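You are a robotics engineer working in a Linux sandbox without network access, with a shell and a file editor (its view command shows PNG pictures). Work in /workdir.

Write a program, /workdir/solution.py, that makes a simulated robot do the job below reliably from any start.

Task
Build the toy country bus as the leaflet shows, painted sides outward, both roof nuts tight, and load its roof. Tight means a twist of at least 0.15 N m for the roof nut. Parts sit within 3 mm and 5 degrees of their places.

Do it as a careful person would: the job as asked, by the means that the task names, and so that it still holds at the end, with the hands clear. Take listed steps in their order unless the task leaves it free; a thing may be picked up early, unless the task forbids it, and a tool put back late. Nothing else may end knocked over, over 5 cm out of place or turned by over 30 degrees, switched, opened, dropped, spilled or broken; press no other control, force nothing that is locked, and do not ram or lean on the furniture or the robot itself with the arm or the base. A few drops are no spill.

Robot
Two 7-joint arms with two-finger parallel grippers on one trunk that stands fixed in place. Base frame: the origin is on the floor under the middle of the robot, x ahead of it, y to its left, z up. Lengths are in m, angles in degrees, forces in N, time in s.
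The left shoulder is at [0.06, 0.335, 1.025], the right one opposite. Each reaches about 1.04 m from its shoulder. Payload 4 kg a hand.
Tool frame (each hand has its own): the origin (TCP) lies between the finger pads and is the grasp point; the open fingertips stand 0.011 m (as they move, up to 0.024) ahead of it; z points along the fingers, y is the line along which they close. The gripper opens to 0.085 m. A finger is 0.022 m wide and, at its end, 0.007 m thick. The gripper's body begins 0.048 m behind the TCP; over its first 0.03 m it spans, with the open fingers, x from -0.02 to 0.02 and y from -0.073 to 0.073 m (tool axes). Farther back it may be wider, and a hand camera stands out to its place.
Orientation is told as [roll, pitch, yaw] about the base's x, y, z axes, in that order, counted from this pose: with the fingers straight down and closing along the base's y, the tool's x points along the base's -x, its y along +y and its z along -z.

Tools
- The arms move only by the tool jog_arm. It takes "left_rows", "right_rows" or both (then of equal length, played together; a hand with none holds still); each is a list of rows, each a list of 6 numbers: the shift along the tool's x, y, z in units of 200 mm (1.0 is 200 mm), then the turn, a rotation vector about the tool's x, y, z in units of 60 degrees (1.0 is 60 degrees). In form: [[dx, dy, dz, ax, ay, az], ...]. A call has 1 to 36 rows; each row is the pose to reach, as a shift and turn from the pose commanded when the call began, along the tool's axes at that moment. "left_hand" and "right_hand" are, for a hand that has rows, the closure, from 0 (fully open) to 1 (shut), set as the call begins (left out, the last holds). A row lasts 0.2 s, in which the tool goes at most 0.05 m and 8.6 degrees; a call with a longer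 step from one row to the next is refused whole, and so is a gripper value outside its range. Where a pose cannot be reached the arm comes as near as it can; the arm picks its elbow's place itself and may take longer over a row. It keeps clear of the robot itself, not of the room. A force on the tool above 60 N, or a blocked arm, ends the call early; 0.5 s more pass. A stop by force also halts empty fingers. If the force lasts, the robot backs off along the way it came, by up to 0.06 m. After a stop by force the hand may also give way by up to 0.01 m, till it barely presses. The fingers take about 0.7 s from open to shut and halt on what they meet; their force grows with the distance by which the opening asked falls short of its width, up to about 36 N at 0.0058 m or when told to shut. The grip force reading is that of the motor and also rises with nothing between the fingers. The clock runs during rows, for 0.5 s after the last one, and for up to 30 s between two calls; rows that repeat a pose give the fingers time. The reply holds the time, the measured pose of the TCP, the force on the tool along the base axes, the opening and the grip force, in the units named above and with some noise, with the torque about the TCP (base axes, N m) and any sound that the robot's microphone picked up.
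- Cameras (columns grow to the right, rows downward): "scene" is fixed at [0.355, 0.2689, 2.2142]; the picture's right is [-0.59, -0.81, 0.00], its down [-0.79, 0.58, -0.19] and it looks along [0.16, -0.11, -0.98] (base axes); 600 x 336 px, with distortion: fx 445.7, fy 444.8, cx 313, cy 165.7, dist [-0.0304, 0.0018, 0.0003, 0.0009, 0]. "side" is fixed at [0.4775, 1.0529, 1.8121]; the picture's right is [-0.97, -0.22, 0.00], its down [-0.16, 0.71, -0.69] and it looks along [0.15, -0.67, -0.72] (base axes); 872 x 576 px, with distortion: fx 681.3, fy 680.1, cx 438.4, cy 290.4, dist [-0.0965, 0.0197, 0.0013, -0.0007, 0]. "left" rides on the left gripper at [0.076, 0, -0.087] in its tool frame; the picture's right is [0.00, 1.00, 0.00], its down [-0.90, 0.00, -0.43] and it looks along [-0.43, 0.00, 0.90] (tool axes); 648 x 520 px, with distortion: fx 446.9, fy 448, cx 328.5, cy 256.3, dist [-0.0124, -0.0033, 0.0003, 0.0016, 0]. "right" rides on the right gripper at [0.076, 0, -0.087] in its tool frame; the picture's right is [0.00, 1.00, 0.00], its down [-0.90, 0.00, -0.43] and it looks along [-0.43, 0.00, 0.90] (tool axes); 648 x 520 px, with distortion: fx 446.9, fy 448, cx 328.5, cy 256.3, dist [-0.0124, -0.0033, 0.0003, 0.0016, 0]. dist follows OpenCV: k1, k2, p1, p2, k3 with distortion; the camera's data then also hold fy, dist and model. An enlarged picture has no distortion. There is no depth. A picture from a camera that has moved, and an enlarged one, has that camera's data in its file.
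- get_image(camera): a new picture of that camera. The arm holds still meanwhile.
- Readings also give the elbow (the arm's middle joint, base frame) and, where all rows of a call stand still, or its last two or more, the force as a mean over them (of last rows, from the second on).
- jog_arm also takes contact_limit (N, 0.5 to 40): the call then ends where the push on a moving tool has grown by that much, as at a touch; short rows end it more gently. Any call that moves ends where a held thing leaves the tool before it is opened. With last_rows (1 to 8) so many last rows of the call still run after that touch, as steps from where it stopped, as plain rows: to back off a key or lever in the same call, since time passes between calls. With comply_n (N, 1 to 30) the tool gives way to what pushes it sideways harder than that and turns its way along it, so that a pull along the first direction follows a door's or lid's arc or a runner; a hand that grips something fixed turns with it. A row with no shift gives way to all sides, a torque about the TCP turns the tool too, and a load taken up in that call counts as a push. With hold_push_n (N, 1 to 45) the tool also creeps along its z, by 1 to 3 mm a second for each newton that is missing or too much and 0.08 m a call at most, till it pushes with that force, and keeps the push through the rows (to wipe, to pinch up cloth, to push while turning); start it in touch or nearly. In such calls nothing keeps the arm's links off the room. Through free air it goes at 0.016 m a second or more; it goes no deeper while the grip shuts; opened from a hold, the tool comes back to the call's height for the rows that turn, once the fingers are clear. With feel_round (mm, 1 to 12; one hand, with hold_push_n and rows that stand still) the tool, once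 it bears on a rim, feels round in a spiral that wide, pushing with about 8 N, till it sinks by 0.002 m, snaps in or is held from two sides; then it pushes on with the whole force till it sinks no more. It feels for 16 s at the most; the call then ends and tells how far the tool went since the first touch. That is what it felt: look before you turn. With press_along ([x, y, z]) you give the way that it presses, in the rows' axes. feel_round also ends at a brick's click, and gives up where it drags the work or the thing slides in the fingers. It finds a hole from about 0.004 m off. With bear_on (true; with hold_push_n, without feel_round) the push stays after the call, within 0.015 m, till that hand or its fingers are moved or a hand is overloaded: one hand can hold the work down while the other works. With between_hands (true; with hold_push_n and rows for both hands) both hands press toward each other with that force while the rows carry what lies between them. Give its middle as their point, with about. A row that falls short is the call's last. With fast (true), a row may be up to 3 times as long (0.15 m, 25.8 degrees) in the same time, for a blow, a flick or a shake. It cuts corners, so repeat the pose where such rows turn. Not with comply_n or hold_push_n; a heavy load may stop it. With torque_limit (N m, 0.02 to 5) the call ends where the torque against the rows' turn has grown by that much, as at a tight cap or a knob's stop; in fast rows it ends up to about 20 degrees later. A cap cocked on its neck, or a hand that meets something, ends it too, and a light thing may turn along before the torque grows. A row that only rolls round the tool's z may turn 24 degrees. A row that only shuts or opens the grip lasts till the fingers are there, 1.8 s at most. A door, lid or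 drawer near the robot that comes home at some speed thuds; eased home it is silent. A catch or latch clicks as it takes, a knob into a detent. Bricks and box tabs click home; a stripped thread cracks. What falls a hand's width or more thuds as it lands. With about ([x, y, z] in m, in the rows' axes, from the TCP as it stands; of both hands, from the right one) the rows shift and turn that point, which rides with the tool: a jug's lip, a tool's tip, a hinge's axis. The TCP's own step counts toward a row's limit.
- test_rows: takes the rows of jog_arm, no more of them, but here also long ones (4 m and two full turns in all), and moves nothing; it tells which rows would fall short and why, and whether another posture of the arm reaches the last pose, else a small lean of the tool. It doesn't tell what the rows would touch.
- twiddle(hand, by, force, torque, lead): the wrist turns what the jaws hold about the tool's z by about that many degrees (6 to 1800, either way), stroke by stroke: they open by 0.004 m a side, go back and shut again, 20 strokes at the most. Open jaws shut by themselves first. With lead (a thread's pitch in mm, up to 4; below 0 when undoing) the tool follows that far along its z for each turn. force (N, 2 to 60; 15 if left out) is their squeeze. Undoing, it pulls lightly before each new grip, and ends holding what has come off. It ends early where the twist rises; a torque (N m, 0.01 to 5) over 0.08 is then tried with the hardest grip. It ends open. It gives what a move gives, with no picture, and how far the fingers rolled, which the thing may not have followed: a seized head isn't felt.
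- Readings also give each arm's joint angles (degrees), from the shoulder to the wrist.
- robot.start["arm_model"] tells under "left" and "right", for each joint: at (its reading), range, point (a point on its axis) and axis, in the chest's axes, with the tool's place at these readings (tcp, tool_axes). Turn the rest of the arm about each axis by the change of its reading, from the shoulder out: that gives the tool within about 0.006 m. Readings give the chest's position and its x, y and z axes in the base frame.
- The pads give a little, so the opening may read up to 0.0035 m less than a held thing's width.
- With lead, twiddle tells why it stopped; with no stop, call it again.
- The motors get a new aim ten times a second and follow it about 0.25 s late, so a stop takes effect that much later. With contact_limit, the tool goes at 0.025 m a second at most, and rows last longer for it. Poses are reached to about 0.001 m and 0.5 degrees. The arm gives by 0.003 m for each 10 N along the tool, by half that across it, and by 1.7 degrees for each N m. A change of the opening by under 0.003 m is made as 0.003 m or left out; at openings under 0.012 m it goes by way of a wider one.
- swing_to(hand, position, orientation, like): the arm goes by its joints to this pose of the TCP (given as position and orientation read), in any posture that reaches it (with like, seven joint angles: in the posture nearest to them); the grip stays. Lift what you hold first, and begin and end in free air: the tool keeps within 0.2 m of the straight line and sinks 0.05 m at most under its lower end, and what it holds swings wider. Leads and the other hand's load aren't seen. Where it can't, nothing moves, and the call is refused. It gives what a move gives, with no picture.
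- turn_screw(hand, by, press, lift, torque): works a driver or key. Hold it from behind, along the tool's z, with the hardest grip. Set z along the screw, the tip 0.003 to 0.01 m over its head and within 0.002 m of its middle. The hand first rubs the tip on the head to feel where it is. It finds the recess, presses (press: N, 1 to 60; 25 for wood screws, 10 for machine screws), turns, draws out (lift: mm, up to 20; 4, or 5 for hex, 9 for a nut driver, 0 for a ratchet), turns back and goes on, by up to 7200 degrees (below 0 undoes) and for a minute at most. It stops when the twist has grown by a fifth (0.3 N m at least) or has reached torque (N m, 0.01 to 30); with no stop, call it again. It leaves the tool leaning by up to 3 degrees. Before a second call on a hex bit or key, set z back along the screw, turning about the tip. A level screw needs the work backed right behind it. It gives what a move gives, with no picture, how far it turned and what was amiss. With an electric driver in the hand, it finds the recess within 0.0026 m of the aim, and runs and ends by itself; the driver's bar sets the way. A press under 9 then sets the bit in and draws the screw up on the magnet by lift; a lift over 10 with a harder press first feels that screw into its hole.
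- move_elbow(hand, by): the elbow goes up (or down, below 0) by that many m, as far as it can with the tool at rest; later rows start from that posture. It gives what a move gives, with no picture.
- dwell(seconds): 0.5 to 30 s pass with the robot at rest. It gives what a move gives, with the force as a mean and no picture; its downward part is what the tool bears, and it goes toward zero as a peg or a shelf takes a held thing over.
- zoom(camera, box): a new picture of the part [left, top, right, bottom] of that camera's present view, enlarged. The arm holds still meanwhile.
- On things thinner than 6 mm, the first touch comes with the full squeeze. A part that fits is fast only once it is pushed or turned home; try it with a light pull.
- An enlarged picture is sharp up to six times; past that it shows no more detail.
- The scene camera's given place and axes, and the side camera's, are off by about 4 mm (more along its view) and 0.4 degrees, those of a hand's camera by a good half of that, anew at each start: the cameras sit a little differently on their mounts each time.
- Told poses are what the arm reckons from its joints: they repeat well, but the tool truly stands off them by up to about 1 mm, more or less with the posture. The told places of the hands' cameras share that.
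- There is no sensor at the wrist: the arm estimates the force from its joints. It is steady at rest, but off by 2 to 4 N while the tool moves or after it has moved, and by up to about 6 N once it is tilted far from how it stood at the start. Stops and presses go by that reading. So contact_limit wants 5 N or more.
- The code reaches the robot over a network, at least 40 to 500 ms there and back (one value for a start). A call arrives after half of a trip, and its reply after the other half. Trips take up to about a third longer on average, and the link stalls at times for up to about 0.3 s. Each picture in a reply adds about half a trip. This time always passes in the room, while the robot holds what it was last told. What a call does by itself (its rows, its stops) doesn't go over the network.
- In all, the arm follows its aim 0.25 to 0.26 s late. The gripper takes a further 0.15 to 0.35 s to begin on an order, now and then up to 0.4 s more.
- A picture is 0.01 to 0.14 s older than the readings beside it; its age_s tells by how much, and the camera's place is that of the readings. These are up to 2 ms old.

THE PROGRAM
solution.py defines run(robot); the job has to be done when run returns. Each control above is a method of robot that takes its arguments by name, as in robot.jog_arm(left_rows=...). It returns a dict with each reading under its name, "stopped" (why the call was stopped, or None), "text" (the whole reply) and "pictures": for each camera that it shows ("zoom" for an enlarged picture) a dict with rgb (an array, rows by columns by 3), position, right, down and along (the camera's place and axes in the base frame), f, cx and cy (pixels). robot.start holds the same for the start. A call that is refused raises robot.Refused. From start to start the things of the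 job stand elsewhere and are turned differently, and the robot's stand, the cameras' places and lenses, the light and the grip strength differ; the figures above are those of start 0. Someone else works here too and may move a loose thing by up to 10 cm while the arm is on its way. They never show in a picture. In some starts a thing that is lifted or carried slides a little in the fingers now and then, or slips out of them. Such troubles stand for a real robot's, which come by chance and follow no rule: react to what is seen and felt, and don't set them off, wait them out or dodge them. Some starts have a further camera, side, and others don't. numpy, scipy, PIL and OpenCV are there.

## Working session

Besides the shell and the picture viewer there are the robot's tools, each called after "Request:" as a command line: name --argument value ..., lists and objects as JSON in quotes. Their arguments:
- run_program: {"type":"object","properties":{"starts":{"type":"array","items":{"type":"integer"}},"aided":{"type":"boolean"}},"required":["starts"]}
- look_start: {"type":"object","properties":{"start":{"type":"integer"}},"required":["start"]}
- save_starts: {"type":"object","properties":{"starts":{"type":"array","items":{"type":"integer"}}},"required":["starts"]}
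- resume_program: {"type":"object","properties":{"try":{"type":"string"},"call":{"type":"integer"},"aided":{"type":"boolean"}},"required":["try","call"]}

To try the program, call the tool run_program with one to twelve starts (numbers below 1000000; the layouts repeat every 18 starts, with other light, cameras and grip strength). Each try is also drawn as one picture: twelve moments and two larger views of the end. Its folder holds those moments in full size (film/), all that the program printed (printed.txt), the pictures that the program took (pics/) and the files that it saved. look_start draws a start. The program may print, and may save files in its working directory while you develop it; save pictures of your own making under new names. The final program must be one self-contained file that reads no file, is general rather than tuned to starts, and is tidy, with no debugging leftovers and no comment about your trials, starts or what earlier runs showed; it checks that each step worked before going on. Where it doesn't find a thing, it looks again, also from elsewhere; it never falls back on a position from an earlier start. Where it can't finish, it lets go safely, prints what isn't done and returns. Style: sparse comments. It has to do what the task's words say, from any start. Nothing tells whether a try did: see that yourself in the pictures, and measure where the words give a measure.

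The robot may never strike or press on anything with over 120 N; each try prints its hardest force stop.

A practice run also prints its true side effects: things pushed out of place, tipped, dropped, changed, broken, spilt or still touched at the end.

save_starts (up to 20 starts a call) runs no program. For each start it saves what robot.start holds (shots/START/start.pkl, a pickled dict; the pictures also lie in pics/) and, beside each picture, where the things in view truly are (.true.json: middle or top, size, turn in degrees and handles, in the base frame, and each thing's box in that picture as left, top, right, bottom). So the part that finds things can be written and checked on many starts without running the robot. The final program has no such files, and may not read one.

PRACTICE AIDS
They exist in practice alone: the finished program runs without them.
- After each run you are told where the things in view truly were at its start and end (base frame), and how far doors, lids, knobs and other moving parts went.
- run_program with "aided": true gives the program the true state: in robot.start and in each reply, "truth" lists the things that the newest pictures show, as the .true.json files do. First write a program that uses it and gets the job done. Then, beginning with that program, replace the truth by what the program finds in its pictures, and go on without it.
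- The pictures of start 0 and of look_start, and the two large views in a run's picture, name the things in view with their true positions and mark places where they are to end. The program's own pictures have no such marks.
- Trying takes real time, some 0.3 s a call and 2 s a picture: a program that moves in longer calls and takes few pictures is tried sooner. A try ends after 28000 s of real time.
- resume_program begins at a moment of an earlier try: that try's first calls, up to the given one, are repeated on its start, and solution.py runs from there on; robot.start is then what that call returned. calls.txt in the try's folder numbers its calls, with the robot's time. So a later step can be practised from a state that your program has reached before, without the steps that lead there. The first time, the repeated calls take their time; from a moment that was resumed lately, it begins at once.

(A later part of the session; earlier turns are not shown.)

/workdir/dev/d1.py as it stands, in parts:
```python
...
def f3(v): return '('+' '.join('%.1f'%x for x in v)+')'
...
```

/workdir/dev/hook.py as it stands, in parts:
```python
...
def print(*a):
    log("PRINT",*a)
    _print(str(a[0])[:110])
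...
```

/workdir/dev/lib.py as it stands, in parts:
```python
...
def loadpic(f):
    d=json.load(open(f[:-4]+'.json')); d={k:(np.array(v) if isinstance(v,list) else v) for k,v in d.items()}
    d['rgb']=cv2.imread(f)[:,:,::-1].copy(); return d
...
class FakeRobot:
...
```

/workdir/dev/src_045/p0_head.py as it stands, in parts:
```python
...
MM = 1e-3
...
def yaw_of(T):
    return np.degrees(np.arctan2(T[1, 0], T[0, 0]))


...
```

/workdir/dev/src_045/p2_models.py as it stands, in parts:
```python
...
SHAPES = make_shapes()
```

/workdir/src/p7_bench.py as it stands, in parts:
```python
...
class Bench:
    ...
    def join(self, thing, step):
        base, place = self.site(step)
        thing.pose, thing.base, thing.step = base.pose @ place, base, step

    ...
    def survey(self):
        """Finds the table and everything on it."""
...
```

View /workdir/runs/048_start540/film.png

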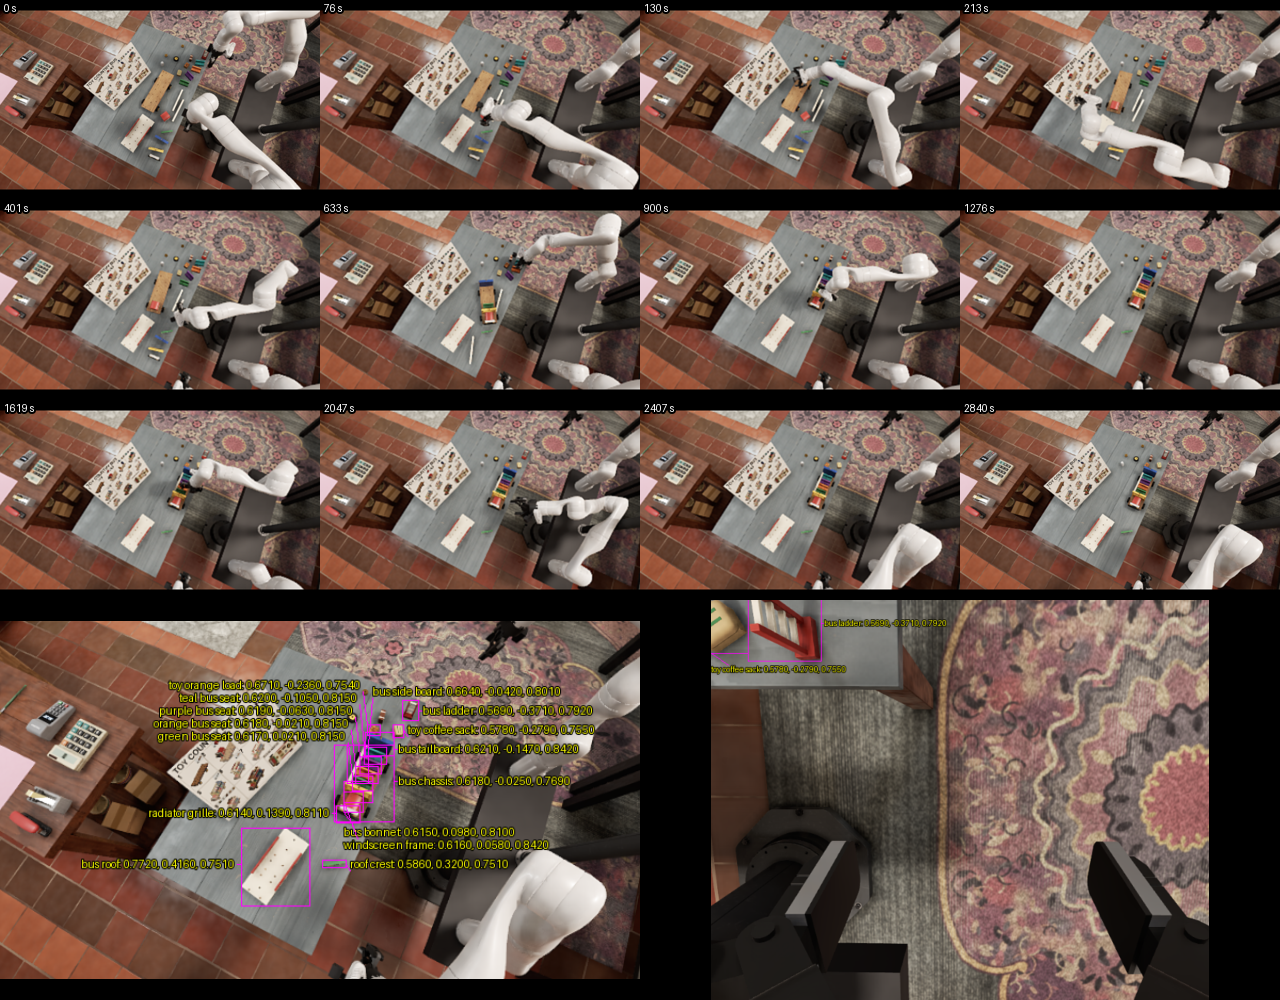

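View /tmp/m540.png

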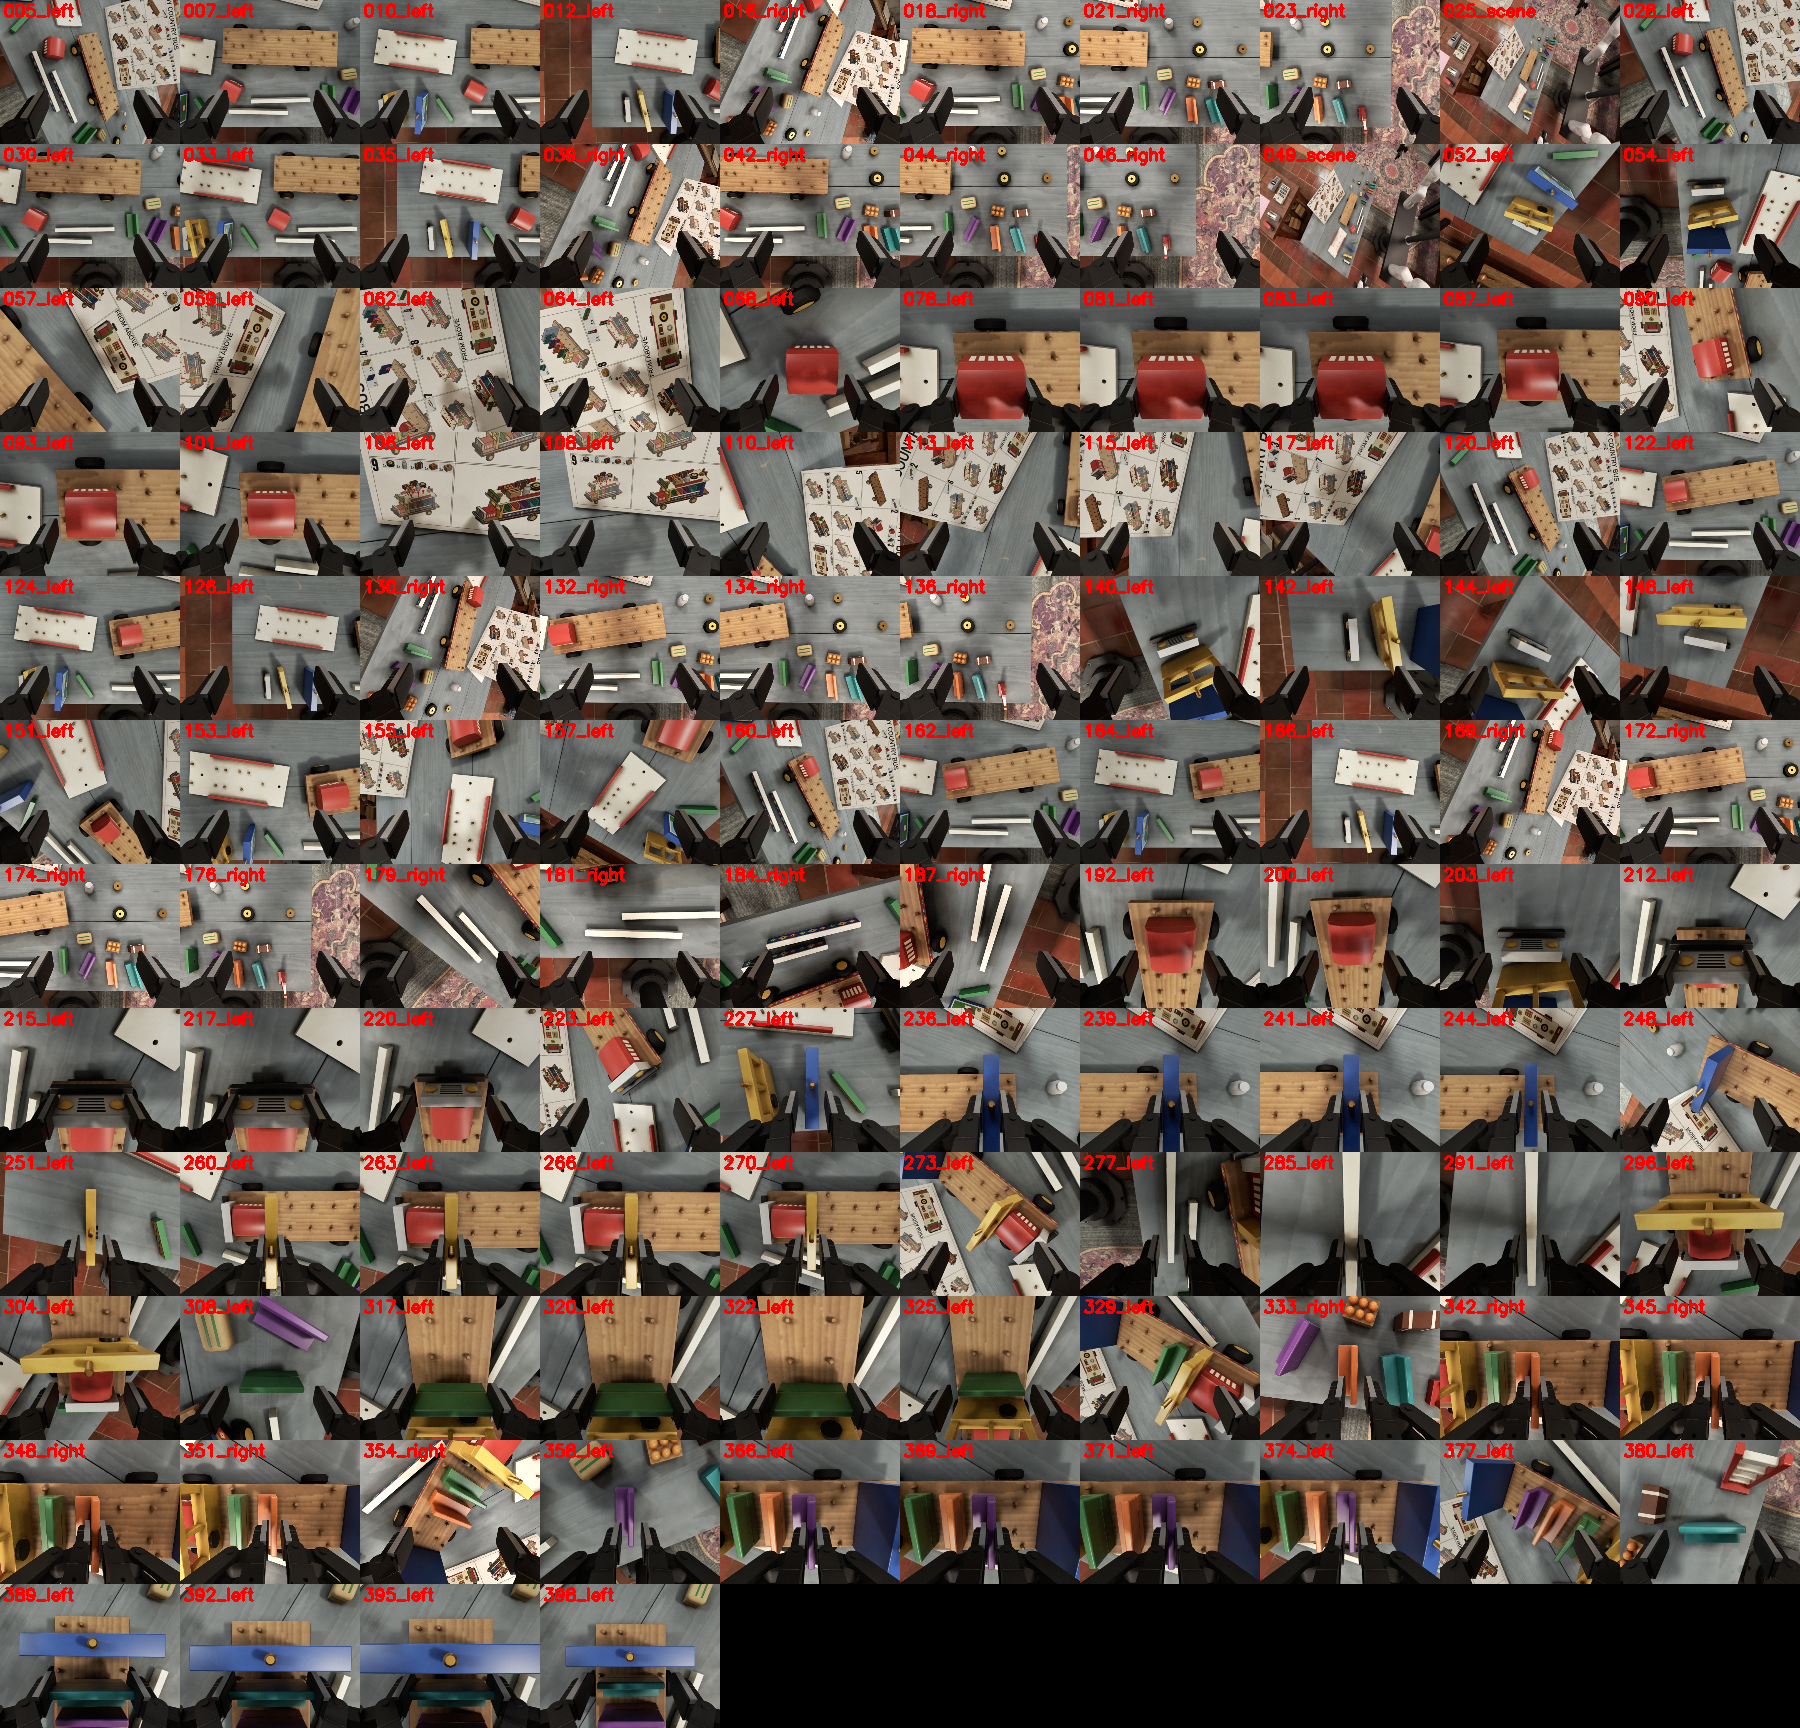

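```bash
cd /workdir; sed -n 1,215p src/p5_find.py; cd dev; export OMP_NUM_THREADS=1 OPENBLAS_NUM_THREADS=1; cat > sv.py <<'E'
# replays the survey of a recorded run: sv.py run...
from d1 import *
class Done(Exception): pass
def recorded(run):
    fs=sorted(glob.glob(f'/workdir/runs/{run}/pics/*.png'),key=lambda f:int(os.path.basename(f).split('_')[0]))
    return [f for f in fs if not os.path.basename(f).startswith('000')]
class Rep(Builder):
    def __init__(s,run):
        r=FakeRobot(0); super().__init__(r); s.fs=recorded(run); r.get_image=lambda camera:{'pictures':{camera:s.next(camera)}}
    def next(s,cam):
        f=s.fs.pop(0)
        if cam not in f.split('/')[-1]: raise Done
        return loadpic(f)
    def view_from(s,eye,target,arms=None):
        a=arms[0]; a.width=0.085; p=s.next(a.hand)
        if np.linalg.norm(p['position']-eye)>0.12: raise Done
        return a,p
    def park(s,a): pass
    def orient(s,*a): pass
if __name__=='__main__':
    import lib
    _s=lib.search
    def search(sights,shape,*a):
        r=_s(sights,shape,*a); print('  search',next((k for k,v in SHAPES.items() if v is shape),'?'),' '.join(f'{m:.2f}{f3(T[:2,3]/MM)}{yaw_of(T):.0f}' for m,T in r[:3])); return r
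    lib.search=search
    for run in sys.argv[1:]:
        b=Rep(run); b.survey(); print(f3(b.table[:3,3]/MM),yaw_of(b.table))
E
python sv.py 048_start540
```

```text
# ---------------------------------------------------------------- finding things by colour and outline

# Hue, saturation and log brightness, in a picture balanced so that the table top reads TABLE_TONE,
# then the spreads of saturation, hue (as a distance in the colour plane) and brightness.
TABLE_TONE = np.array([0.84, 0.93, 1.0])
PAINTS = dict(
    table=(210, 0.16, -0.05, 0.05, 0.025, 0.3), shadow=(203, 0.13, -0.8, 0.04, 0.025, 0.35),
    red=(2, 0.6, 0.05, 0.13, 0.06, 0.5), orange=(25, 0.53, 0.15, 0.12, 0.06, 0.4),
    yellow=(45, 0.44, 0.1, 0.13, 0.05, 0.45), brass=(41, 0.45, -0.2, 0.11, 0.05, 0.55),
    wood=(31, 0.33, 0.25, 0.07, 0.04, 0.3), peg=(28, 0.43, -0.35, 0.1, 0.05, 0.55),
    tan=(44, 0.28, -0.05, 0.09, 0.05, 0.5), brown=(13, 0.39, -0.55, 0.1, 0.05, 0.55),
    green=(137, 0.37, -0.3, 0.12, 0.07, 0.55), teal=(186, 0.52, -0.25, 0.13, 0.05, 0.55),
    blue=(223, 0.55, -0.15, 0.11, 0.05, 0.6), purple=(270, 0.41, -0.35, 0.12, 0.06, 0.55),
    cream=(190, 0.035, 0.45, 0.05, 0.03, 0.3), paper=(25, 0.08, 0.35, 0.07, 0.04, 0.3),
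    grey=(210, 0.06, 0.35, 0.045, 0.025, 0.3), black=(0, 0.02, -1.7, 0.18, 0.15, 0.5))
LEAFLET_FRINGE = 14


def grown(mask, pixels):
    return cv2.dilate(mask.astype(np.uint8), np.ones((2 * pixels + 1,) * 2, np.uint8)) > 0


def silhouette(view, shape, T, grow=0):
    mask = np.zeros(view.rgb.shape[:2], np.uint8)
    for solid in shape.body:
        pixels = np.clip(view.project(apply(T, solid.points)), -4000, 4000)
        cv2.fillConvexPoly(mask, cv2.convexHull(np.rint(pixels).astype(np.int32)), 1)
    return grown(mask, grow)


def render(view, placed):
    """For each pixel, the distance to the nearest of the placed shapes and its paint there."""
    rays = unit(np.insert(np.indices(view.size).T, 2, 1, -1) @ (view.pose[:3, :3] @ inv(view.K)).T)
    depth, paints = np.full(rays.shape[:2], np.inf), np.full(rays.shape[:2], '', '<U9')
    for shape, T in placed:
        for solid in shape.solids:
            pixels = np.clip(view.project(apply(T, solid.points)), 0, view.size).astype(int)
            window = tuple(map(slice, pixels.min(0)[::-1], pixels.max(0)[::-1] + 1))
            normals = solid.planes[:, :3] @ T[:3, :3].T
            rate = rays[window] @ normals.T + 1e-12
            reach = (normals @ (T[:3, 3] - view.eye) - solid.planes[:, 3]) / rate
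            enter, leave = np.where(rate < 0, reach, 0).max(-1), np.where(rate > 0, reach, np.inf).min(-1)
            hit = enter < np.minimum(leave, depth[window])
            depth[window][hit], paints[window][hit] = enter[hit], solid.paint or 'paper'
    return depth, paints


def table_grid(table, step, inset=10 * MM):
    """Places on the table top, in rows from its near edge."""
    x, y, _ = SHAPES['table'].points.max(0) - inset
    return apply(table, np.stack(np.meshgrid(np.arange(-x, x, step), np.arange(-y, y, step), 0, indexing='ij'), -1)[:, :, 0])


def on_table(table, points, inset=0.0):
    return (np.abs(apply(inv(table), points)[..., :2]) < SHAPES['table'].points.max(0)[:2] - inset).all(-1)


class Colours:
    """How much each pixel of a view speaks for a paint rather than for the table or anything else."""

    def __init__(self, view, table):
        self.view, self.maps, self.tints = view, {}, dict.fromkeys(PAINTS, (0, 0, 0))
        self.open = np.ones(view.rgb.shape[:2], bool)
        for shape, T in view.blockers:
            self.open &= ~silhouette(view, shape, T, 3)
        self.ground = silhouette(view, SHAPES['table'], table)
        self.depth = np.full(self.open.size, np.inf, np.float32)
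        rgb = cv2.GaussianBlur(view.rgb.astype(np.float32), (0, 0), 0.8) + 4
        index, usable = self.index(table_grid(table, 8 * MM))
        usable[50:] &= usable[:50].sum() < 100
        tones = np.log(rgb.reshape(-1, 3)[index[usable]])
        tones = np.c_[tones - tones.mean(1, keepdims=True), tones.mean(1) / 8]
        mode = max(tones[::20], key=lambda tone: (np.linalg.norm(tones - tone, axis=1) < 0.03).sum())
        mode = tones[np.linalg.norm(tones - mode, axis=1) < 0.04].mean(0)
        rgb *= TABLE_TONE / np.exp(mode[:3] + 8 * mode[3])
        value = rgb.max(2)
        self.chroma = (rgb @ np.exp(2j * np.pi * np.arange(3) / 3) / value).astype(np.complex64)
        self.value = np.log(value)
        self.plain = np.abs(self.chroma - TABLE_TONE @ np.exp(2j * np.pi * np.arange(3) / 3)) < 0.12
        self.rest = np.logaddexp(np.logaddexp(self.density('table') - 0.7, self.density('shadow') - 3), -2.0)

    def offsets(self, paint):
        """How many spreads each pixel lies from a paint in saturation, hue and brightness."""
        hue, saturation, value, *widths = PAINTS[paint]
        off = self.chroma * np.complex64(np.exp(-1j * np.radians(hue))) - saturation
        return [d / w - tint for d, w, tint in zip((off.real, off.imag, self.value - value), widths, self.tints[paint])]

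    def density(self, paint, slack=1.0):
        volume = 15.7 * slack ** 3 * np.prod(PAINTS[paint][3:])
        return -0.5 * sum((d / slack) ** 2 for d in self.offsets(paint)) - np.float32(np.log(volume))

    def adapt(self, paint, region):
        """Takes a paint as it shows in a large region that is known to have it."""
        offsets = np.array(self.offsets(paint))[:, region]
        alike = np.exp(-0.3 * (offsets ** 2).sum(0))
        self.tints[paint] = offsets @ alike / (alike.sum() + 1000)

    def expect(self, placed):
        """Takes known things as the background, so that what lies on them still shows."""
        depth, paints = render(self.view, placed)
        self.depth[:] = depth.ravel()
        self.ground |= np.isfinite(depth)
        self.open &= self.ground
        for paint in set(np.unique(paints)) - {''}:
            region = grown(paints == paint, LEAFLET_FRINGE if paint == 'paper' else 2)
            if paint in PAINTS and paint != 'paper':
                self.adapt(paint, paints == paint)
                density = np.where(region, self.density(paint, 1.3) + 1, -np.inf)
                self.rest, self.plain = np.logaddexp(self.rest, density), self.plain | (density > -1)
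            else:
                self.open &= ~region

    def evidence(self, paint, index):
        """From -1 to 1, how much these pixels speak for the paint."""
        if paint not in self.maps:
            if paint.startswith('not '):
                odds = np.minimum(np.hypot(*self.offsets(paint[4:])[:2]) - 2.5, -np.log(np.exp(self.rest) - 0.13) / 2)
            else:
                odds = (self.density(paint) - self.rest) / 2
            self.maps[paint] = np.rint(127 * np.tanh(odds)).ravel().astype(np.int8)
        return self.maps[paint][index] / 127

    def index(self, points):
        """Each point's pixel, and whether that shows anything not yet accounted for."""
        pixels = np.rint(self.view.project(points)).astype(int)
        inside = ((pixels >= 0) & (pixels < self.view.size)).all(-1)
        index = np.where(inside, pixels[..., 1] * self.view.size[0] + pixels[..., 0], 0)
        ahead = ((points - self.view.eye) ** 2).sum(-1) < (self.depth[index] + 3 * MM) ** 2
        return index, inside & ahead & self.open.ravel()[index]


def colour_score(sights, shape, rotation, places, count=None, only=None):
    """How well the paints agree with the views, for a shape turned so and put at each of the places.

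    Returns the summed evidence and its mean."""
    points, normals, paints = shape.skin
    total, weight = np.zeros(len(places)), np.zeros(len(places))
    for sight in sights:
        eye = (sight.view.eye - places.mean(0)) @ rotation
        facing = (unit(eye - points) * normals).sum(1)
        keep = np.flatnonzero((facing > 0.1) & (paints == (only or paints)))
        stride = max(1, len(keep) // count) if count else 1
        keep = keep[::stride] if count else keep[~hidden(shape.body, points[keep], eye, -0.1 * MM)]
        index, usable = sight.index(places[:, None] + points[keep] @ rotation.T)
        share = usable * facing[keep] * stride / np.linalg.norm(eye) / (paints == (only or paints)).sum()
        for paint in set(paints[keep]):
            columns = paints[keep] == paint
            total += (sight.evidence(paint, index[:, columns]) * share[:, columns]).sum(1)
        weight += share.sum(1)
    return total, total / (weight + 0.2)


def apron_score(sights, shape, T):
    """How far the thing's surroundings look like bare table."""
    total, weight = 0.0, 40.0
    for sight in sights:
        ring = silhouette(sight.view, shape, T, 6) & ~silhouette(sight.view, shape, T, 2) & sight.open & sight.ground
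        total, weight = total + sight.plain[ring].sum() * 2 - ring.sum(), weight + ring.sum()
    return total / weight


def mark_score(sights, shape, T):
    """How much better the shape's mark shows as it stands than turned half round."""
    ahead, behind = [colour_score(sights, shape, U[:3, :3], U[None, :3, 3], only=shape.mark)[1][0]
                     for U in (T, T @ turn('z', 180))]
    return ahead - behind


def hole_shade(views, shape, T, hole):
    """The brightness on the upper face where a pair of holes would show, over that beside them."""
    row = np.outer([-8, -1, 1, 8], unit(hole)) * MM + shape.points[:, 2].max() * UP
    shades = []
    for view, side in itertools.product(views, (1, -1)):
        points = apply(T, row + np.multiply(hole, side * MM))
        if view.sees(points).all():
            u, v = np.rint(view.project(points)).astype(int).T
            tone = view.tone[v, u].mean(1)
            shades.append(tone[1:3].mean() / tone[::3].min())
    return np.median(shades or [1.0])


def suspects(sights, shape, rest, table, count):
    """The places on the table where the shape's chief paint shows most."""
    points, _, paints = shape.skin
    paint = max(sorted(set(paints)), key=list(paints).count)
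    step = 4 * MM
    grid, heat = table_grid(table, step), 0
    for height in np.percentile(apply(rest, points[paints == paint])[:, 2], (35, 70, 97)):
        grid[..., 2] = height
        total, weight = 0, 0.5
        for sight in sights:
            index, usable = sight.index(grid)
            usable &= sight.ground.ravel()[index]
            total, weight = total + usable * (sight.evidence(paint, index) + 1) / 2, weight + usable
        heat = heat + (total / weight) ** 2
    width = 0.3 * shape.radius / step
    heat = cv2.GaussianBlur(heat, (0, 0), width) - 0.8 * cv2.GaussianBlur(heat, (0, 0), 3 * width)
    for _ in range(count):
        best = np.unravel_index(heat.argmax(), heat.shape)
        if heat[best] < 0.01:
            return
        yield grid[best] * (1, 1, 0)
        heat[np.linalg.norm(grid - grid[best], axis=2) < 0.8 * shape.radius] = 0


def sweep(sights, shape, T, step, yaws, count=70):
    """For each turn of the pose about its middle, the level shift at which the colours agree best."""
    offsets = np.array(list(itertools.product(np.arange(-5, 6) * step, np.arange(-5, 6) * step, [0])))
    middle = frame(apply(T, shape.middle))
    tries = []
    for yaw in yaws:
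        U = middle @ turn('z', yaw) @ inv(middle) @ T
        sums, means = colour_score(sights, shape, U[:3, :3], offsets + U[:3, 3], count)
  search chassis 2.23(777.4 73.6)-92 2.23(777.5 73.3)-92 2.21(777.8 74.1)-92
  search roof 2.26(771.4 416.9)-99 2.20(771.7 416.0)-99 1.92(771.5 417.6)81
  search leaflet 1.36(979.8 206.3)-104 1.28(1103.8 102.5)-48 1.24(1097.8 104.3)-51
  search tailboard 1.92(592.3 386.0)-94 1.92(592.3 386.0)-94 1.90(592.1 386.4)-94
  search windscreen 1.88(597.4 463.3)-77 1.86(597.5 463.4)103 0.90(980.9 -0.5)-25
  search bonnet 2.15(645.5 225.1)-118 2.15(645.5 225.1)-118 2.14(645.5 225.1)62
  search green seat 2.25(626.8 -77.2)-87 2.25(626.8 -77.1)-87 2.25(626.8 -77.2)-87
  search orange seat 2.14(586.0 -228.2)-84 2.13(586.3 -228.4)-84 1.53(586.3 -230.6)93
  search purple seat 2.12(614.3 -152.9)-116 2.12(614.3 -153.0)-116 2.12(614.3 -153.0)-116
  search teal seat 2.19(580.5 -296.7)-73 2.19(580.5 -296.7)-73 2.16(580.8 -296.7)-74
  search board 1.78(942.5 30.9)75 1.70(947.6 38.9)76 1.56(1118.6 53.4)69
  search board 1.56(1118.6 53.4)69 1.51(1098.2 34.6)82 1.45(1155.1 226.5)86
  search crest 2.17(586.0 320.1)-56 2.15(584.8 319.3)-56 2.01(584.9 319.5)124
  search ladder 1.91(568.5 -370.8)-86 1.87(568.6 -370.8)94 1.15(564.1 -371.8)-53
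  search grille 1.47(997.8 242.8)172 1.39(1000.0 248.1)-156 1.36(1003.2 248.0)-149
  search sack 1.01(996.8 -16.7)-141 1.00(996.2 -16.5)-142 0.99(1001.5 2.7)-87
  search oranges 2.25(671.3 -235.9)80 2.25(671.3 -235.9)80 2.24(671.3 -235.9)-100
  search suitcase 2.11(665.5 -310.1)98 2.11(665.5 -310.1)-82 2.09(665.5 -310.1)98
  search nut 2.18(779.0 -396.9)-3 2.18(779.0 -396.9)-3 2.18(779.0 -396.9)-3
  search nut 2.13(866.7 -249.6)-7 2.13(866.7 -249.6)-7 2.13(866.7 -249.6)-7
  search wheel 1.98(776.6 -257.5)-6 1.98(776.7 -257.5)-6 1.98(776.7 -257.5)-6
  search churn 1.82(858.0 -157.5)-10 1.62(1018.7 334.6)0 1.60(1018.8 334.7)0
  search leaflet 1.75(963.4 145.3)-104 1.74(962.8 145.5)-104 1.74(965.9 144.6)-104
  search sack 1.85(696.7 -144.1)99 1.84(696.7 -144.1)99 1.84(696.7 -144.1)99
(870.8 81.2 740.0) 0.08100115296774335
```

View /workdir/runs/048_start540/pics/005_left.png

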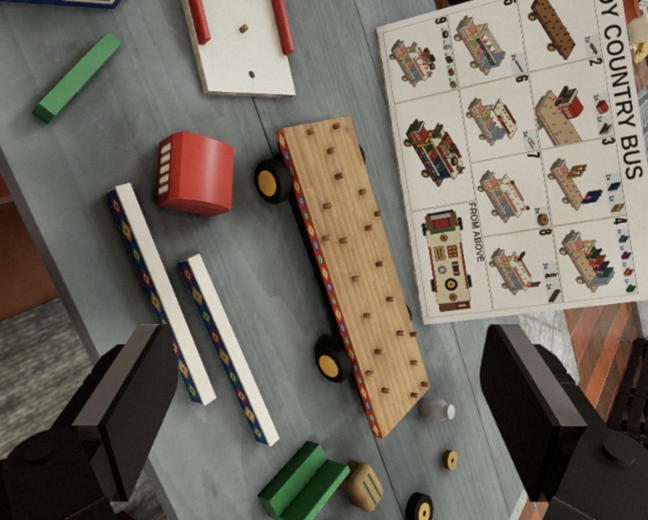

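```bash
cd /workdir; wc -l src/*; cat src/p5_find.py
```

```text
    74 src/p0_head.py
   194 src/p1_shapes.py
    83 src/p2_models.py
   132 src/p3_fit.py
   207 src/p4_arm.py
   336 src/p5_find.py
   197 src/p6_plan.py
   309 src/p7_bench.py
   500 src/p8_job.py
  2032 total


# ---------------------------------------------------------------- finding things by colour and outline

# Hue, saturation and log brightness, in a picture balanced so that the table top reads TABLE_TONE,
# then the spreads of saturation, hue (as a distance in the colour plane) and brightness.
TABLE_TONE = np.array([0.84, 0.93, 1.0])
PAINTS = dict(
    table=(210, 0.16, -0.05, 0.05, 0.025, 0.3), shadow=(203, 0.13, -0.8, 0.04, 0.025, 0.35),
    red=(2, 0.6, 0.05, 0.13, 0.06, 0.5), orange=(25, 0.53, 0.15, 0.12, 0.06, 0.4),
    yellow=(45, 0.44, 0.1, 0.13, 0.05, 0.45), brass=(41, 0.45, -0.2, 0.11, 0.05, 0.55),
    wood=(31, 0.33, 0.25, 0.07, 0.04, 0.3), peg=(28, 0.43, -0.35, 0.1, 0.05, 0.55),
    tan=(44, 0.28, -0.05, 0.09, 0.05, 0.5), brown=(13, 0.39, -0.55, 0.1, 0.05, 0.55),
    green=(137, 0.37, -0.3, 0.12, 0.07, 0.55), teal=(186, 0.52, -0.25, 0.13, 0.05, 0.55),
    blue=(223, 0.55, -0.15, 0.11, 0.05, 0.6), purple=(270, 0.41, -0.35, 0.12, 0.06, 0.55),
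    cream=(190, 0.035, 0.45, 0.05, 0.03, 0.3), paper=(25, 0.08, 0.35, 0.07, 0.04, 0.3),
    grey=(210, 0.06, 0.35, 0.045, 0.025, 0.3), black=(0, 0.02, -1.7, 0.18, 0.15, 0.5))
LEAFLET_FRINGE = 14


def grown(mask, pixels):
    return cv2.dilate(mask.astype(np.uint8), np.ones((2 * pixels + 1,) * 2, np.uint8)) > 0


def silhouette(view, shape, T, grow=0):
    mask = np.zeros(view.rgb.shape[:2], np.uint8)
    for solid in shape.body:
        pixels = np.clip(view.project(apply(T, solid.points)), -4000, 4000)
        cv2.fillConvexPoly(mask, cv2.convexHull(np.rint(pixels).astype(np.int32)), 1)
    return grown(mask, grow)


def render(view, placed):
    """For each pixel, the distance to the nearest of the placed shapes and its paint there."""
    rays = unit(np.insert(np.indices(view.size).T, 2, 1, -1) @ (view.pose[:3, :3] @ inv(view.K)).T)
    depth, paints = np.full(rays.shape[:2], np.inf), np.full(rays.shape[:2], '', '<U9')
    for shape, T in placed:
        for solid in shape.solids:
            pixels = np.clip(view.project(apply(T, solid.points)), 0, view.size).astype(int)
            window = tuple(map(slice, pixels.min(0)[::-1], pixels.max(0)[::-1] + 1))
            normals = solid.planes[:, :3] @ T[:3, :3].T
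            rate = rays[window] @ normals.T + 1e-12
            reach = (normals @ (T[:3, 3] - view.eye) - solid.planes[:, 3]) / rate
            enter, leave = np.where(rate < 0, reach, 0).max(-1), np.where(rate > 0, reach, np.inf).min(-1)
            hit = enter < np.minimum(leave, depth[window])
            depth[window][hit], paints[window][hit] = enter[hit], solid.paint or 'paper'
    return depth, paints


def table_grid(table, step, inset=10 * MM):
    """Places on the table top, in rows from its near edge."""
    x, y, _ = SHAPES['table'].points.max(0) - inset
    return apply(table, np.stack(np.meshgrid(np.arange(-x, x, step), np.arange(-y, y, step), 0, indexing='ij'), -1)[:, :, 0])


def on_table(table, points, inset=0.0):
    return (np.abs(apply(inv(table), points)[..., :2]) < SHAPES['table'].points.max(0)[:2] - inset).all(-1)


class Colours:
    """How much each pixel of a view speaks for a paint rather than for the table or anything else."""

    def __init__(self, view, table):
        self.view, self.maps, self.tints = view, {}, dict.fromkeys(PAINTS, (0, 0, 0))
        self.open = np.ones(view.rgb.shape[:2], bool)
        for shape, T in view.blockers:
            self.open &= ~silhouette(view, shape, T, 3)
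        self.ground = silhouette(view, SHAPES['table'], table)
        self.depth = np.full(self.open.size, np.inf, np.float32)
        rgb = cv2.GaussianBlur(view.rgb.astype(np.float32), (0, 0), 0.8) + 4
        index, usable = self.index(table_grid(table, 8 * MM))
        usable[50:] &= usable[:50].sum() < 100
        tones = np.log(rgb.reshape(-1, 3)[index[usable]])
        tones = np.c_[tones - tones.mean(1, keepdims=True), tones.mean(1) / 8]
        mode = max(tones[::20], key=lambda tone: (np.linalg.norm(tones - tone, axis=1) < 0.03).sum())
        mode = tones[np.linalg.norm(tones - mode, axis=1) < 0.04].mean(0)
        rgb *= TABLE_TONE / np.exp(mode[:3] + 8 * mode[3])
        value = rgb.max(2)
        self.chroma = (rgb @ np.exp(2j * np.pi * np.arange(3) / 3) / value).astype(np.complex64)
        self.value = np.log(value)
        self.plain = np.abs(self.chroma - TABLE_TONE @ np.exp(2j * np.pi * np.arange(3) / 3)) < 0.12
        self.rest = np.logaddexp(np.logaddexp(self.density('table') - 0.7, self.density('shadow') - 3), -2.0)

    def offsets(self, paint):
        """How many spreads each pixel lies from a paint in saturation, hue and brightness."""
        hue, saturation, value, *widths = PAINTS[paint]
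        off = self.chroma * np.complex64(np.exp(-1j * np.radians(hue))) - saturation
        return [d / w - tint for d, w, tint in zip((off.real, off.imag, self.value - value), widths, self.tints[paint])]

    def density(self, paint, slack=1.0):
        volume = 15.7 * slack ** 3 * np.prod(PAINTS[paint][3:])
        return -0.5 * sum((d / slack) ** 2 for d in self.offsets(paint)) - np.float32(np.log(volume))

    def adapt(self, paint, region):
        """Takes a paint as it shows in a large region that is known to have it."""
        offsets = np.array(self.offsets(paint))[:, region]
        alike = np.exp(-0.3 * (offsets ** 2).sum(0))
        self.tints[paint] = offsets @ alike / (alike.sum() + 1000)

    def expect(self, placed):
        """Takes known things as the background, so that what lies on them still shows."""
        depth, paints = render(self.view, placed)
        self.depth[:] = depth.ravel()
        self.ground |= np.isfinite(depth)
        self.open &= self.ground
        for paint in set(np.unique(paints)) - {''}:
            region = grown(paints == paint, LEAFLET_FRINGE if paint == 'paper' else 2)
            if paint in PAINTS and paint != 'paper':
                self.adapt(paint, paints == paint)
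                density = np.where(region, self.density(paint, 1.3) + 1, -np.inf)
                self.rest, self.plain = np.logaddexp(self.rest, density), self.plain | (density > -1)
            else:
                self.open &= ~region

    def evidence(self, paint, index):
        """From -1 to 1, how much these pixels speak for the paint."""
        if paint not in self.maps:
            if paint.startswith('not '):
                odds = np.minimum(np.hypot(*self.offsets(paint[4:])[:2]) - 2.5, -np.log(np.exp(self.rest) - 0.13) / 2)
            else:
                odds = (self.density(paint) - self.rest) / 2
            self.maps[paint] = np.rint(127 * np.tanh(odds)).ravel().astype(np.int8)
        return self.maps[paint][index] / 127

    def index(self, points):
        """Each point's pixel, and whether that shows anything not yet accounted for."""
        pixels = np.rint(self.view.project(points)).astype(int)
        inside = ((pixels >= 0) & (pixels < self.view.size)).all(-1)
        index = np.where(inside, pixels[..., 1] * self.view.size[0] + pixels[..., 0], 0)
        ahead = ((points - self.view.eye) ** 2).sum(-1) < (self.depth[index] + 3 * MM) ** 2
        return index, inside & ahead & self.open.ravel()[index]


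def colour_score(sights, shape, rotation, places, count=None, only=None):
    """How well the paints agree with the views, for a shape turned so and put at each of the places.

    Returns the summed evidence and its mean."""
    points, normals, paints = shape.skin
    total, weight = np.zeros(len(places)), np.zeros(len(places))
    for sight in sights:
        eye = (sight.view.eye - places.mean(0)) @ rotation
        facing = (unit(eye - points) * normals).sum(1)
        keep = np.flatnonzero((facing > 0.1) & (paints == (only or paints)))
        stride = max(1, len(keep) // count) if count else 1
        keep = keep[::stride] if count else keep[~hidden(shape.body, points[keep], eye, -0.1 * MM)]
        index, usable = sight.index(places[:, None] + points[keep] @ rotation.T)
        share = usable * facing[keep] * stride / np.linalg.norm(eye) / (paints == (only or paints)).sum()
        for paint in set(paints[keep]):
            columns = paints[keep] == paint
            total += (sight.evidence(paint, index[:, columns]) * share[:, columns]).sum(1)
        weight += share.sum(1)
    return total, total / (weight + 0.2)


def apron_score(sights, shape, T):
    """How far the thing's surroundings look like bare table."""
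    total, weight = 0.0, 40.0
    for sight in sights:
        ring = silhouette(sight.view, shape, T, 6) & ~silhouette(sight.view, shape, T, 2) & sight.open & sight.ground
        total, weight = total + sight.plain[ring].sum() * 2 - ring.sum(), weight + ring.sum()
    return total / weight


def mark_score(sights, shape, T):
    """How much better the shape's mark shows as it stands than turned half round."""
    ahead, behind = [colour_score(sights, shape, U[:3, :3], U[None, :3, 3], only=shape.mark)[1][0]
                     for U in (T, T @ turn('z', 180))]
    return ahead - behind


def hole_shade(views, shape, T, hole):
    """The brightness on the upper face where a pair of holes would show, over that beside them."""
    row = np.outer([-8, -1, 1, 8], unit(hole)) * MM + shape.points[:, 2].max() * UP
    shades = []
    for view, side in itertools.product(views, (1, -1)):
        points = apply(T, row + np.multiply(hole, side * MM))
        if view.sees(points).all():
            u, v = np.rint(view.project(points)).astype(int).T
            tone = view.tone[v, u].mean(1)
            shades.append(tone[1:3].mean() / tone[::3].min())
    return np.median(shades or [1.0])


def suspects(sights, shape, rest, table, count):
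    """The places on the table where the shape's chief paint shows most."""
    points, _, paints = shape.skin
    paint = max(sorted(set(paints)), key=list(paints).count)
    step = 4 * MM
    grid, heat = table_grid(table, step), 0
    for height in np.percentile(apply(rest, points[paints == paint])[:, 2], (35, 70, 97)):
        grid[..., 2] = height
        total, weight = 0, 0.5
        for sight in sights:
            index, usable = sight.index(grid)
            usable &= sight.ground.ravel()[index]
            total, weight = total + usable * (sight.evidence(paint, index) + 1) / 2, weight + usable
        heat = heat + (total / weight) ** 2
    width = 0.3 * shape.radius / step
    heat = cv2.GaussianBlur(heat, (0, 0), width) - 0.8 * cv2.GaussianBlur(heat, (0, 0), 3 * width)
    for _ in range(count):
        best = np.unravel_index(heat.argmax(), heat.shape)
        if heat[best] < 0.01:
            return
        yield grid[best] * (1, 1, 0)
        heat[np.linalg.norm(grid - grid[best], axis=2) < 0.8 * shape.radius] = 0


def sweep(sights, shape, T, step, yaws, count=70):
    """For each turn of the pose about its middle, the level shift at which the colours agree best."""
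    offsets = np.array(list(itertools.product(np.arange(-5, 6) * step, np.arange(-5, 6) * step, [0])))
    middle = frame(apply(T, shape.middle))
    tries = []
    for yaw in yaws:
        U = middle @ turn('z', yaw) @ inv(middle) @ T
        sums, means = colour_score(sights, shape, U[:3, :3], offsets + U[:3, 3], count)
        tries.append((sums.max(), means[sums.argmax()], frame(offsets[sums.argmax()]) @ U))
    return sorted(tries, key=lambda t: -t[0])


def rate(sights, shape, found):
    """The merit of a fit, from its edges, its colours and its surroundings."""
    T, edges = found.pose, found.quality * min(1, found.extent / 25)
    return edges + colour_score(sights, shape, T[:3, :3], T[None, :3, 3])[1][0] + 0.5 * apron_score(sights, shape, T)


def judge(sights, shape, T, others):
    """Fits a guessed pose on the table to the edges, and rates it."""
    views, step = [s.view for s in sights], max(3 * MM, shape.radius / 15)
    doubt = np.r_[step, step, 1 * MM, np.radians([0.2, 0.2, 4])]
    found = fit(shape, fit(shape, T, views, doubt, others).pose, views, doubt / 3, others)
    return rate(sights, shape, found), found.pose


def search(sights, shape, table, others, yaws=range(0, 360, 10)):
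    """The likely poses of a shape that stands upright on the table, best first, with their merit."""
    rest = frame((*-shape.middle[:2], table[2, 3] - shape.points[:, 2].min()))
    step = max(2 * MM, shape.radius / 15)
    guesses = []
    for place in suspects(sights, shape, rest, table, 6):
        near = [s for s in sights if s.index(apply(frame(place) @ rest, shape.points))[1].any()]
        tries = sweep(near, shape, frame(place) @ rest, step, [0] if shape.is_round else yaws)
        by_quarter = {round(yaw_of(inv(tries[0][2]) @ T) / 90) % 4: (score, T) for _, score, T in reversed(tries)}
        for score, T in by_quarter.values():
            for share in (1, 0.5) if score > -0.2 else ():
                _, score, T = sweep(near, shape, T, share * step, np.arange(-2, 3) * 3 * share)[0]
            if on_table(table, apply(T, shape.middle)):
                guesses.append((score, T, near))
    guesses = sorted(guesses, key=lambda g: -g[0])[:6]
    return sorted((judge(near, shape, T, others) for score, T, near in guesses if score > 0), key=lambda f: -f[0])


def blobs(sights, shape, relief, table):
    """The places, on the table or on top of things, where the shape's paints show in several views."""
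    paints, step = list(shape.skin[2]), 5 * MM
    grid = table_grid(table, step, 0)[:, :, None] + np.arange(0.5, 40)[:, None] * step * UP
    low = relief.lift(grid[..., None, :]) > -40 * MM
    for paint in (p for p in sorted(set(paints)) if paints.count(p) > 0.15 * len(paints)):
        total, weight = 0, 0.7
        for sight in sights:
            index, usable = sight.index(grid[low])
            total, weight = total + usable * (sight.evidence(paint, index) + 1) / 2, weight + usable
        heat = np.zeros(low.shape, np.float32)
        heat[low] = (total / weight) ** 3
        heat = gaussian_filter(heat, np.array([1, 1, 0.3]) * 0.25 * shape.radius / step)
        floor = 0.2 * heat.max()
        for _ in range(3):
            best = np.unravel_index(heat.argmax(), heat.shape)
            if heat[best] > floor:
                yield grid[best]
            heat[np.linalg.norm(grid - grid[best], axis=-1) < 0.8 * shape.radius] = 0


def evolve(sights, shape, place, level):
    """Poses near a place in which the shape's colours agree with the views, bred from all its rests."""
    chance = np.random.default_rng(0)
    points, normals, paints = (column[::8] for column in shape.skin)
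    points, corners = points - shape.middle, shape.points[ConvexHull(shape.points).vertices] - shape.middle
    turns = np.array([(turn('z', yaw) @ rest)[:3, :3] for rest in shape.rests for yaw in range(0, 360, 20)])
    middles = np.tile(place, (len(turns), 1))
    for scale in 0.72 ** np.arange(10):
        brood = 2400 // len(turns)
        steps = chance.normal(size=(len(turns), brood, 6)) * scale * np.repeat([3 * MM + 0.12 * shape.radius, 0.3], 3)
        steps[..., 3:5] *= chance.choice([0, 1], steps.shape[:2] + (1,))
        steps[:, 0] = 0
        R = Rotation.from_rotvec(steps[..., 3:].reshape(-1, 3)).as_matrix() @ np.repeat(turns, brood, 0)
        t = (middles[:, None] + steps[..., :3]).reshape(-1, 3)
        t[:, 2] = np.maximum(t[:, 2], level - (R[:, 2] @ corners.T).min(1))
        P, N, score = points @ R.swapaxes(1, 2) + t[:, None], normals @ R.swapaxes(1, 2), 0
        for sight in sights:
            index, usable = sight.index(P)
            share = np.maximum(N @ unit(sight.view.eye - place), 0) * usable
            score += sum((sight.evidence(p, index[:, paints == p]) * share[:, paints == p]).sum(1) for p in set(paints))
        best = score.reshape(-1, brood).argmax(1) + np.arange(len(turns)) * brood
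        best = best[np.argsort(-score[best])[:max(8, 2 * len(best) // 3)]]
        turns, middles = R[best], t[best]
    return [(s, frame(m, axes) @ frame(-shape.middle)) for s, m, axes in zip(score[best], middles, turns)]


def judge_freely(sights, shape, T, level, others):
    """Like judge, for a shape that may lie askew. One that nearly rests on the table is laid there."""
    views = [s.view for s in sights]
    found = fit(shape, fit(shape, T, views, spread(3, 8), others).pose, views, spread(1.5, 4), others)
    T = shape.unrolled(found.pose)
    flat = shape.laid(T, level)
    sink = apply(T, shape.points)[:, 2] - apply(flat, shape.points)[:, 2]
    if np.abs(sink).max() < 4 * MM:
        merit, flat = judge(sights, shape, flat, others)
        return merit + 0.1, shape.laid(flat, level)
    height = apply(T, shape.points)[:, 2].min() - level
    return rate(sights, shape, found) - (height < -3 * MM), T


def search_freely(sights, shape, places, table, others, last):
    """Poses of a shape that may lie any way up near the places, one for each spot, best first, with their merit.

    Where the pictures leave a choice, it is taken to stand upright and to point as it last did."""
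    def apart(T, poses):
        return all(np.linalg.norm(apply(T - U, shape.middle)) > shape.radius for U in poses)

    level, distinct, found = table[2, 3], [], []
    guesses = sorted(((score, T) for place in places for score, T in evolve(sights, shape, place, level)
                      if on_table(table, apply(T, shape.middle), 5 * MM)), key=lambda g: -g[0])
    for score, T in guesses:
        unlike = all(np.abs(np.abs(T[:3, :3].T @ U[:3, :3]) - np.eye(3)).max() > 0.25
                     or gap(T, U)[0] > 2.2 * shape.radius for U in distinct)
        if (unlike and len(distinct) < 5 and score > 0.6 * guesses[0][0]) or (score > 0 and apart(T, distinct)):
            distinct.append(T)
    lengths, middle = np.ptp(shape.points, axis=0) ** 4, frame(shape.middle)
    for T in [last] + distinct:
        T = judge_freely(sights, shape, T, level, others)[1]
        for flip in (np.eye(4), *(turn(axis, 180) for axis in 'xyz')):
            merit, U = judge_freely(sights, shape, T @ middle @ flip @ inv(middle), level, others)
            likeness = 0 if shape.is_round else np.average(np.diag(U[:3, :3].T @ last[:3, :3]), weights=lengths)
            found.append((merit + 0.12 * (U[2, 2] > 0.9) + 0.05 * likeness, U))
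    found.sort(key=lambda f: -f[0])
    return [(merit, T) for k, (merit, T) in enumerate(found) if apart(T, (U for _, U in found[:k]))]
```

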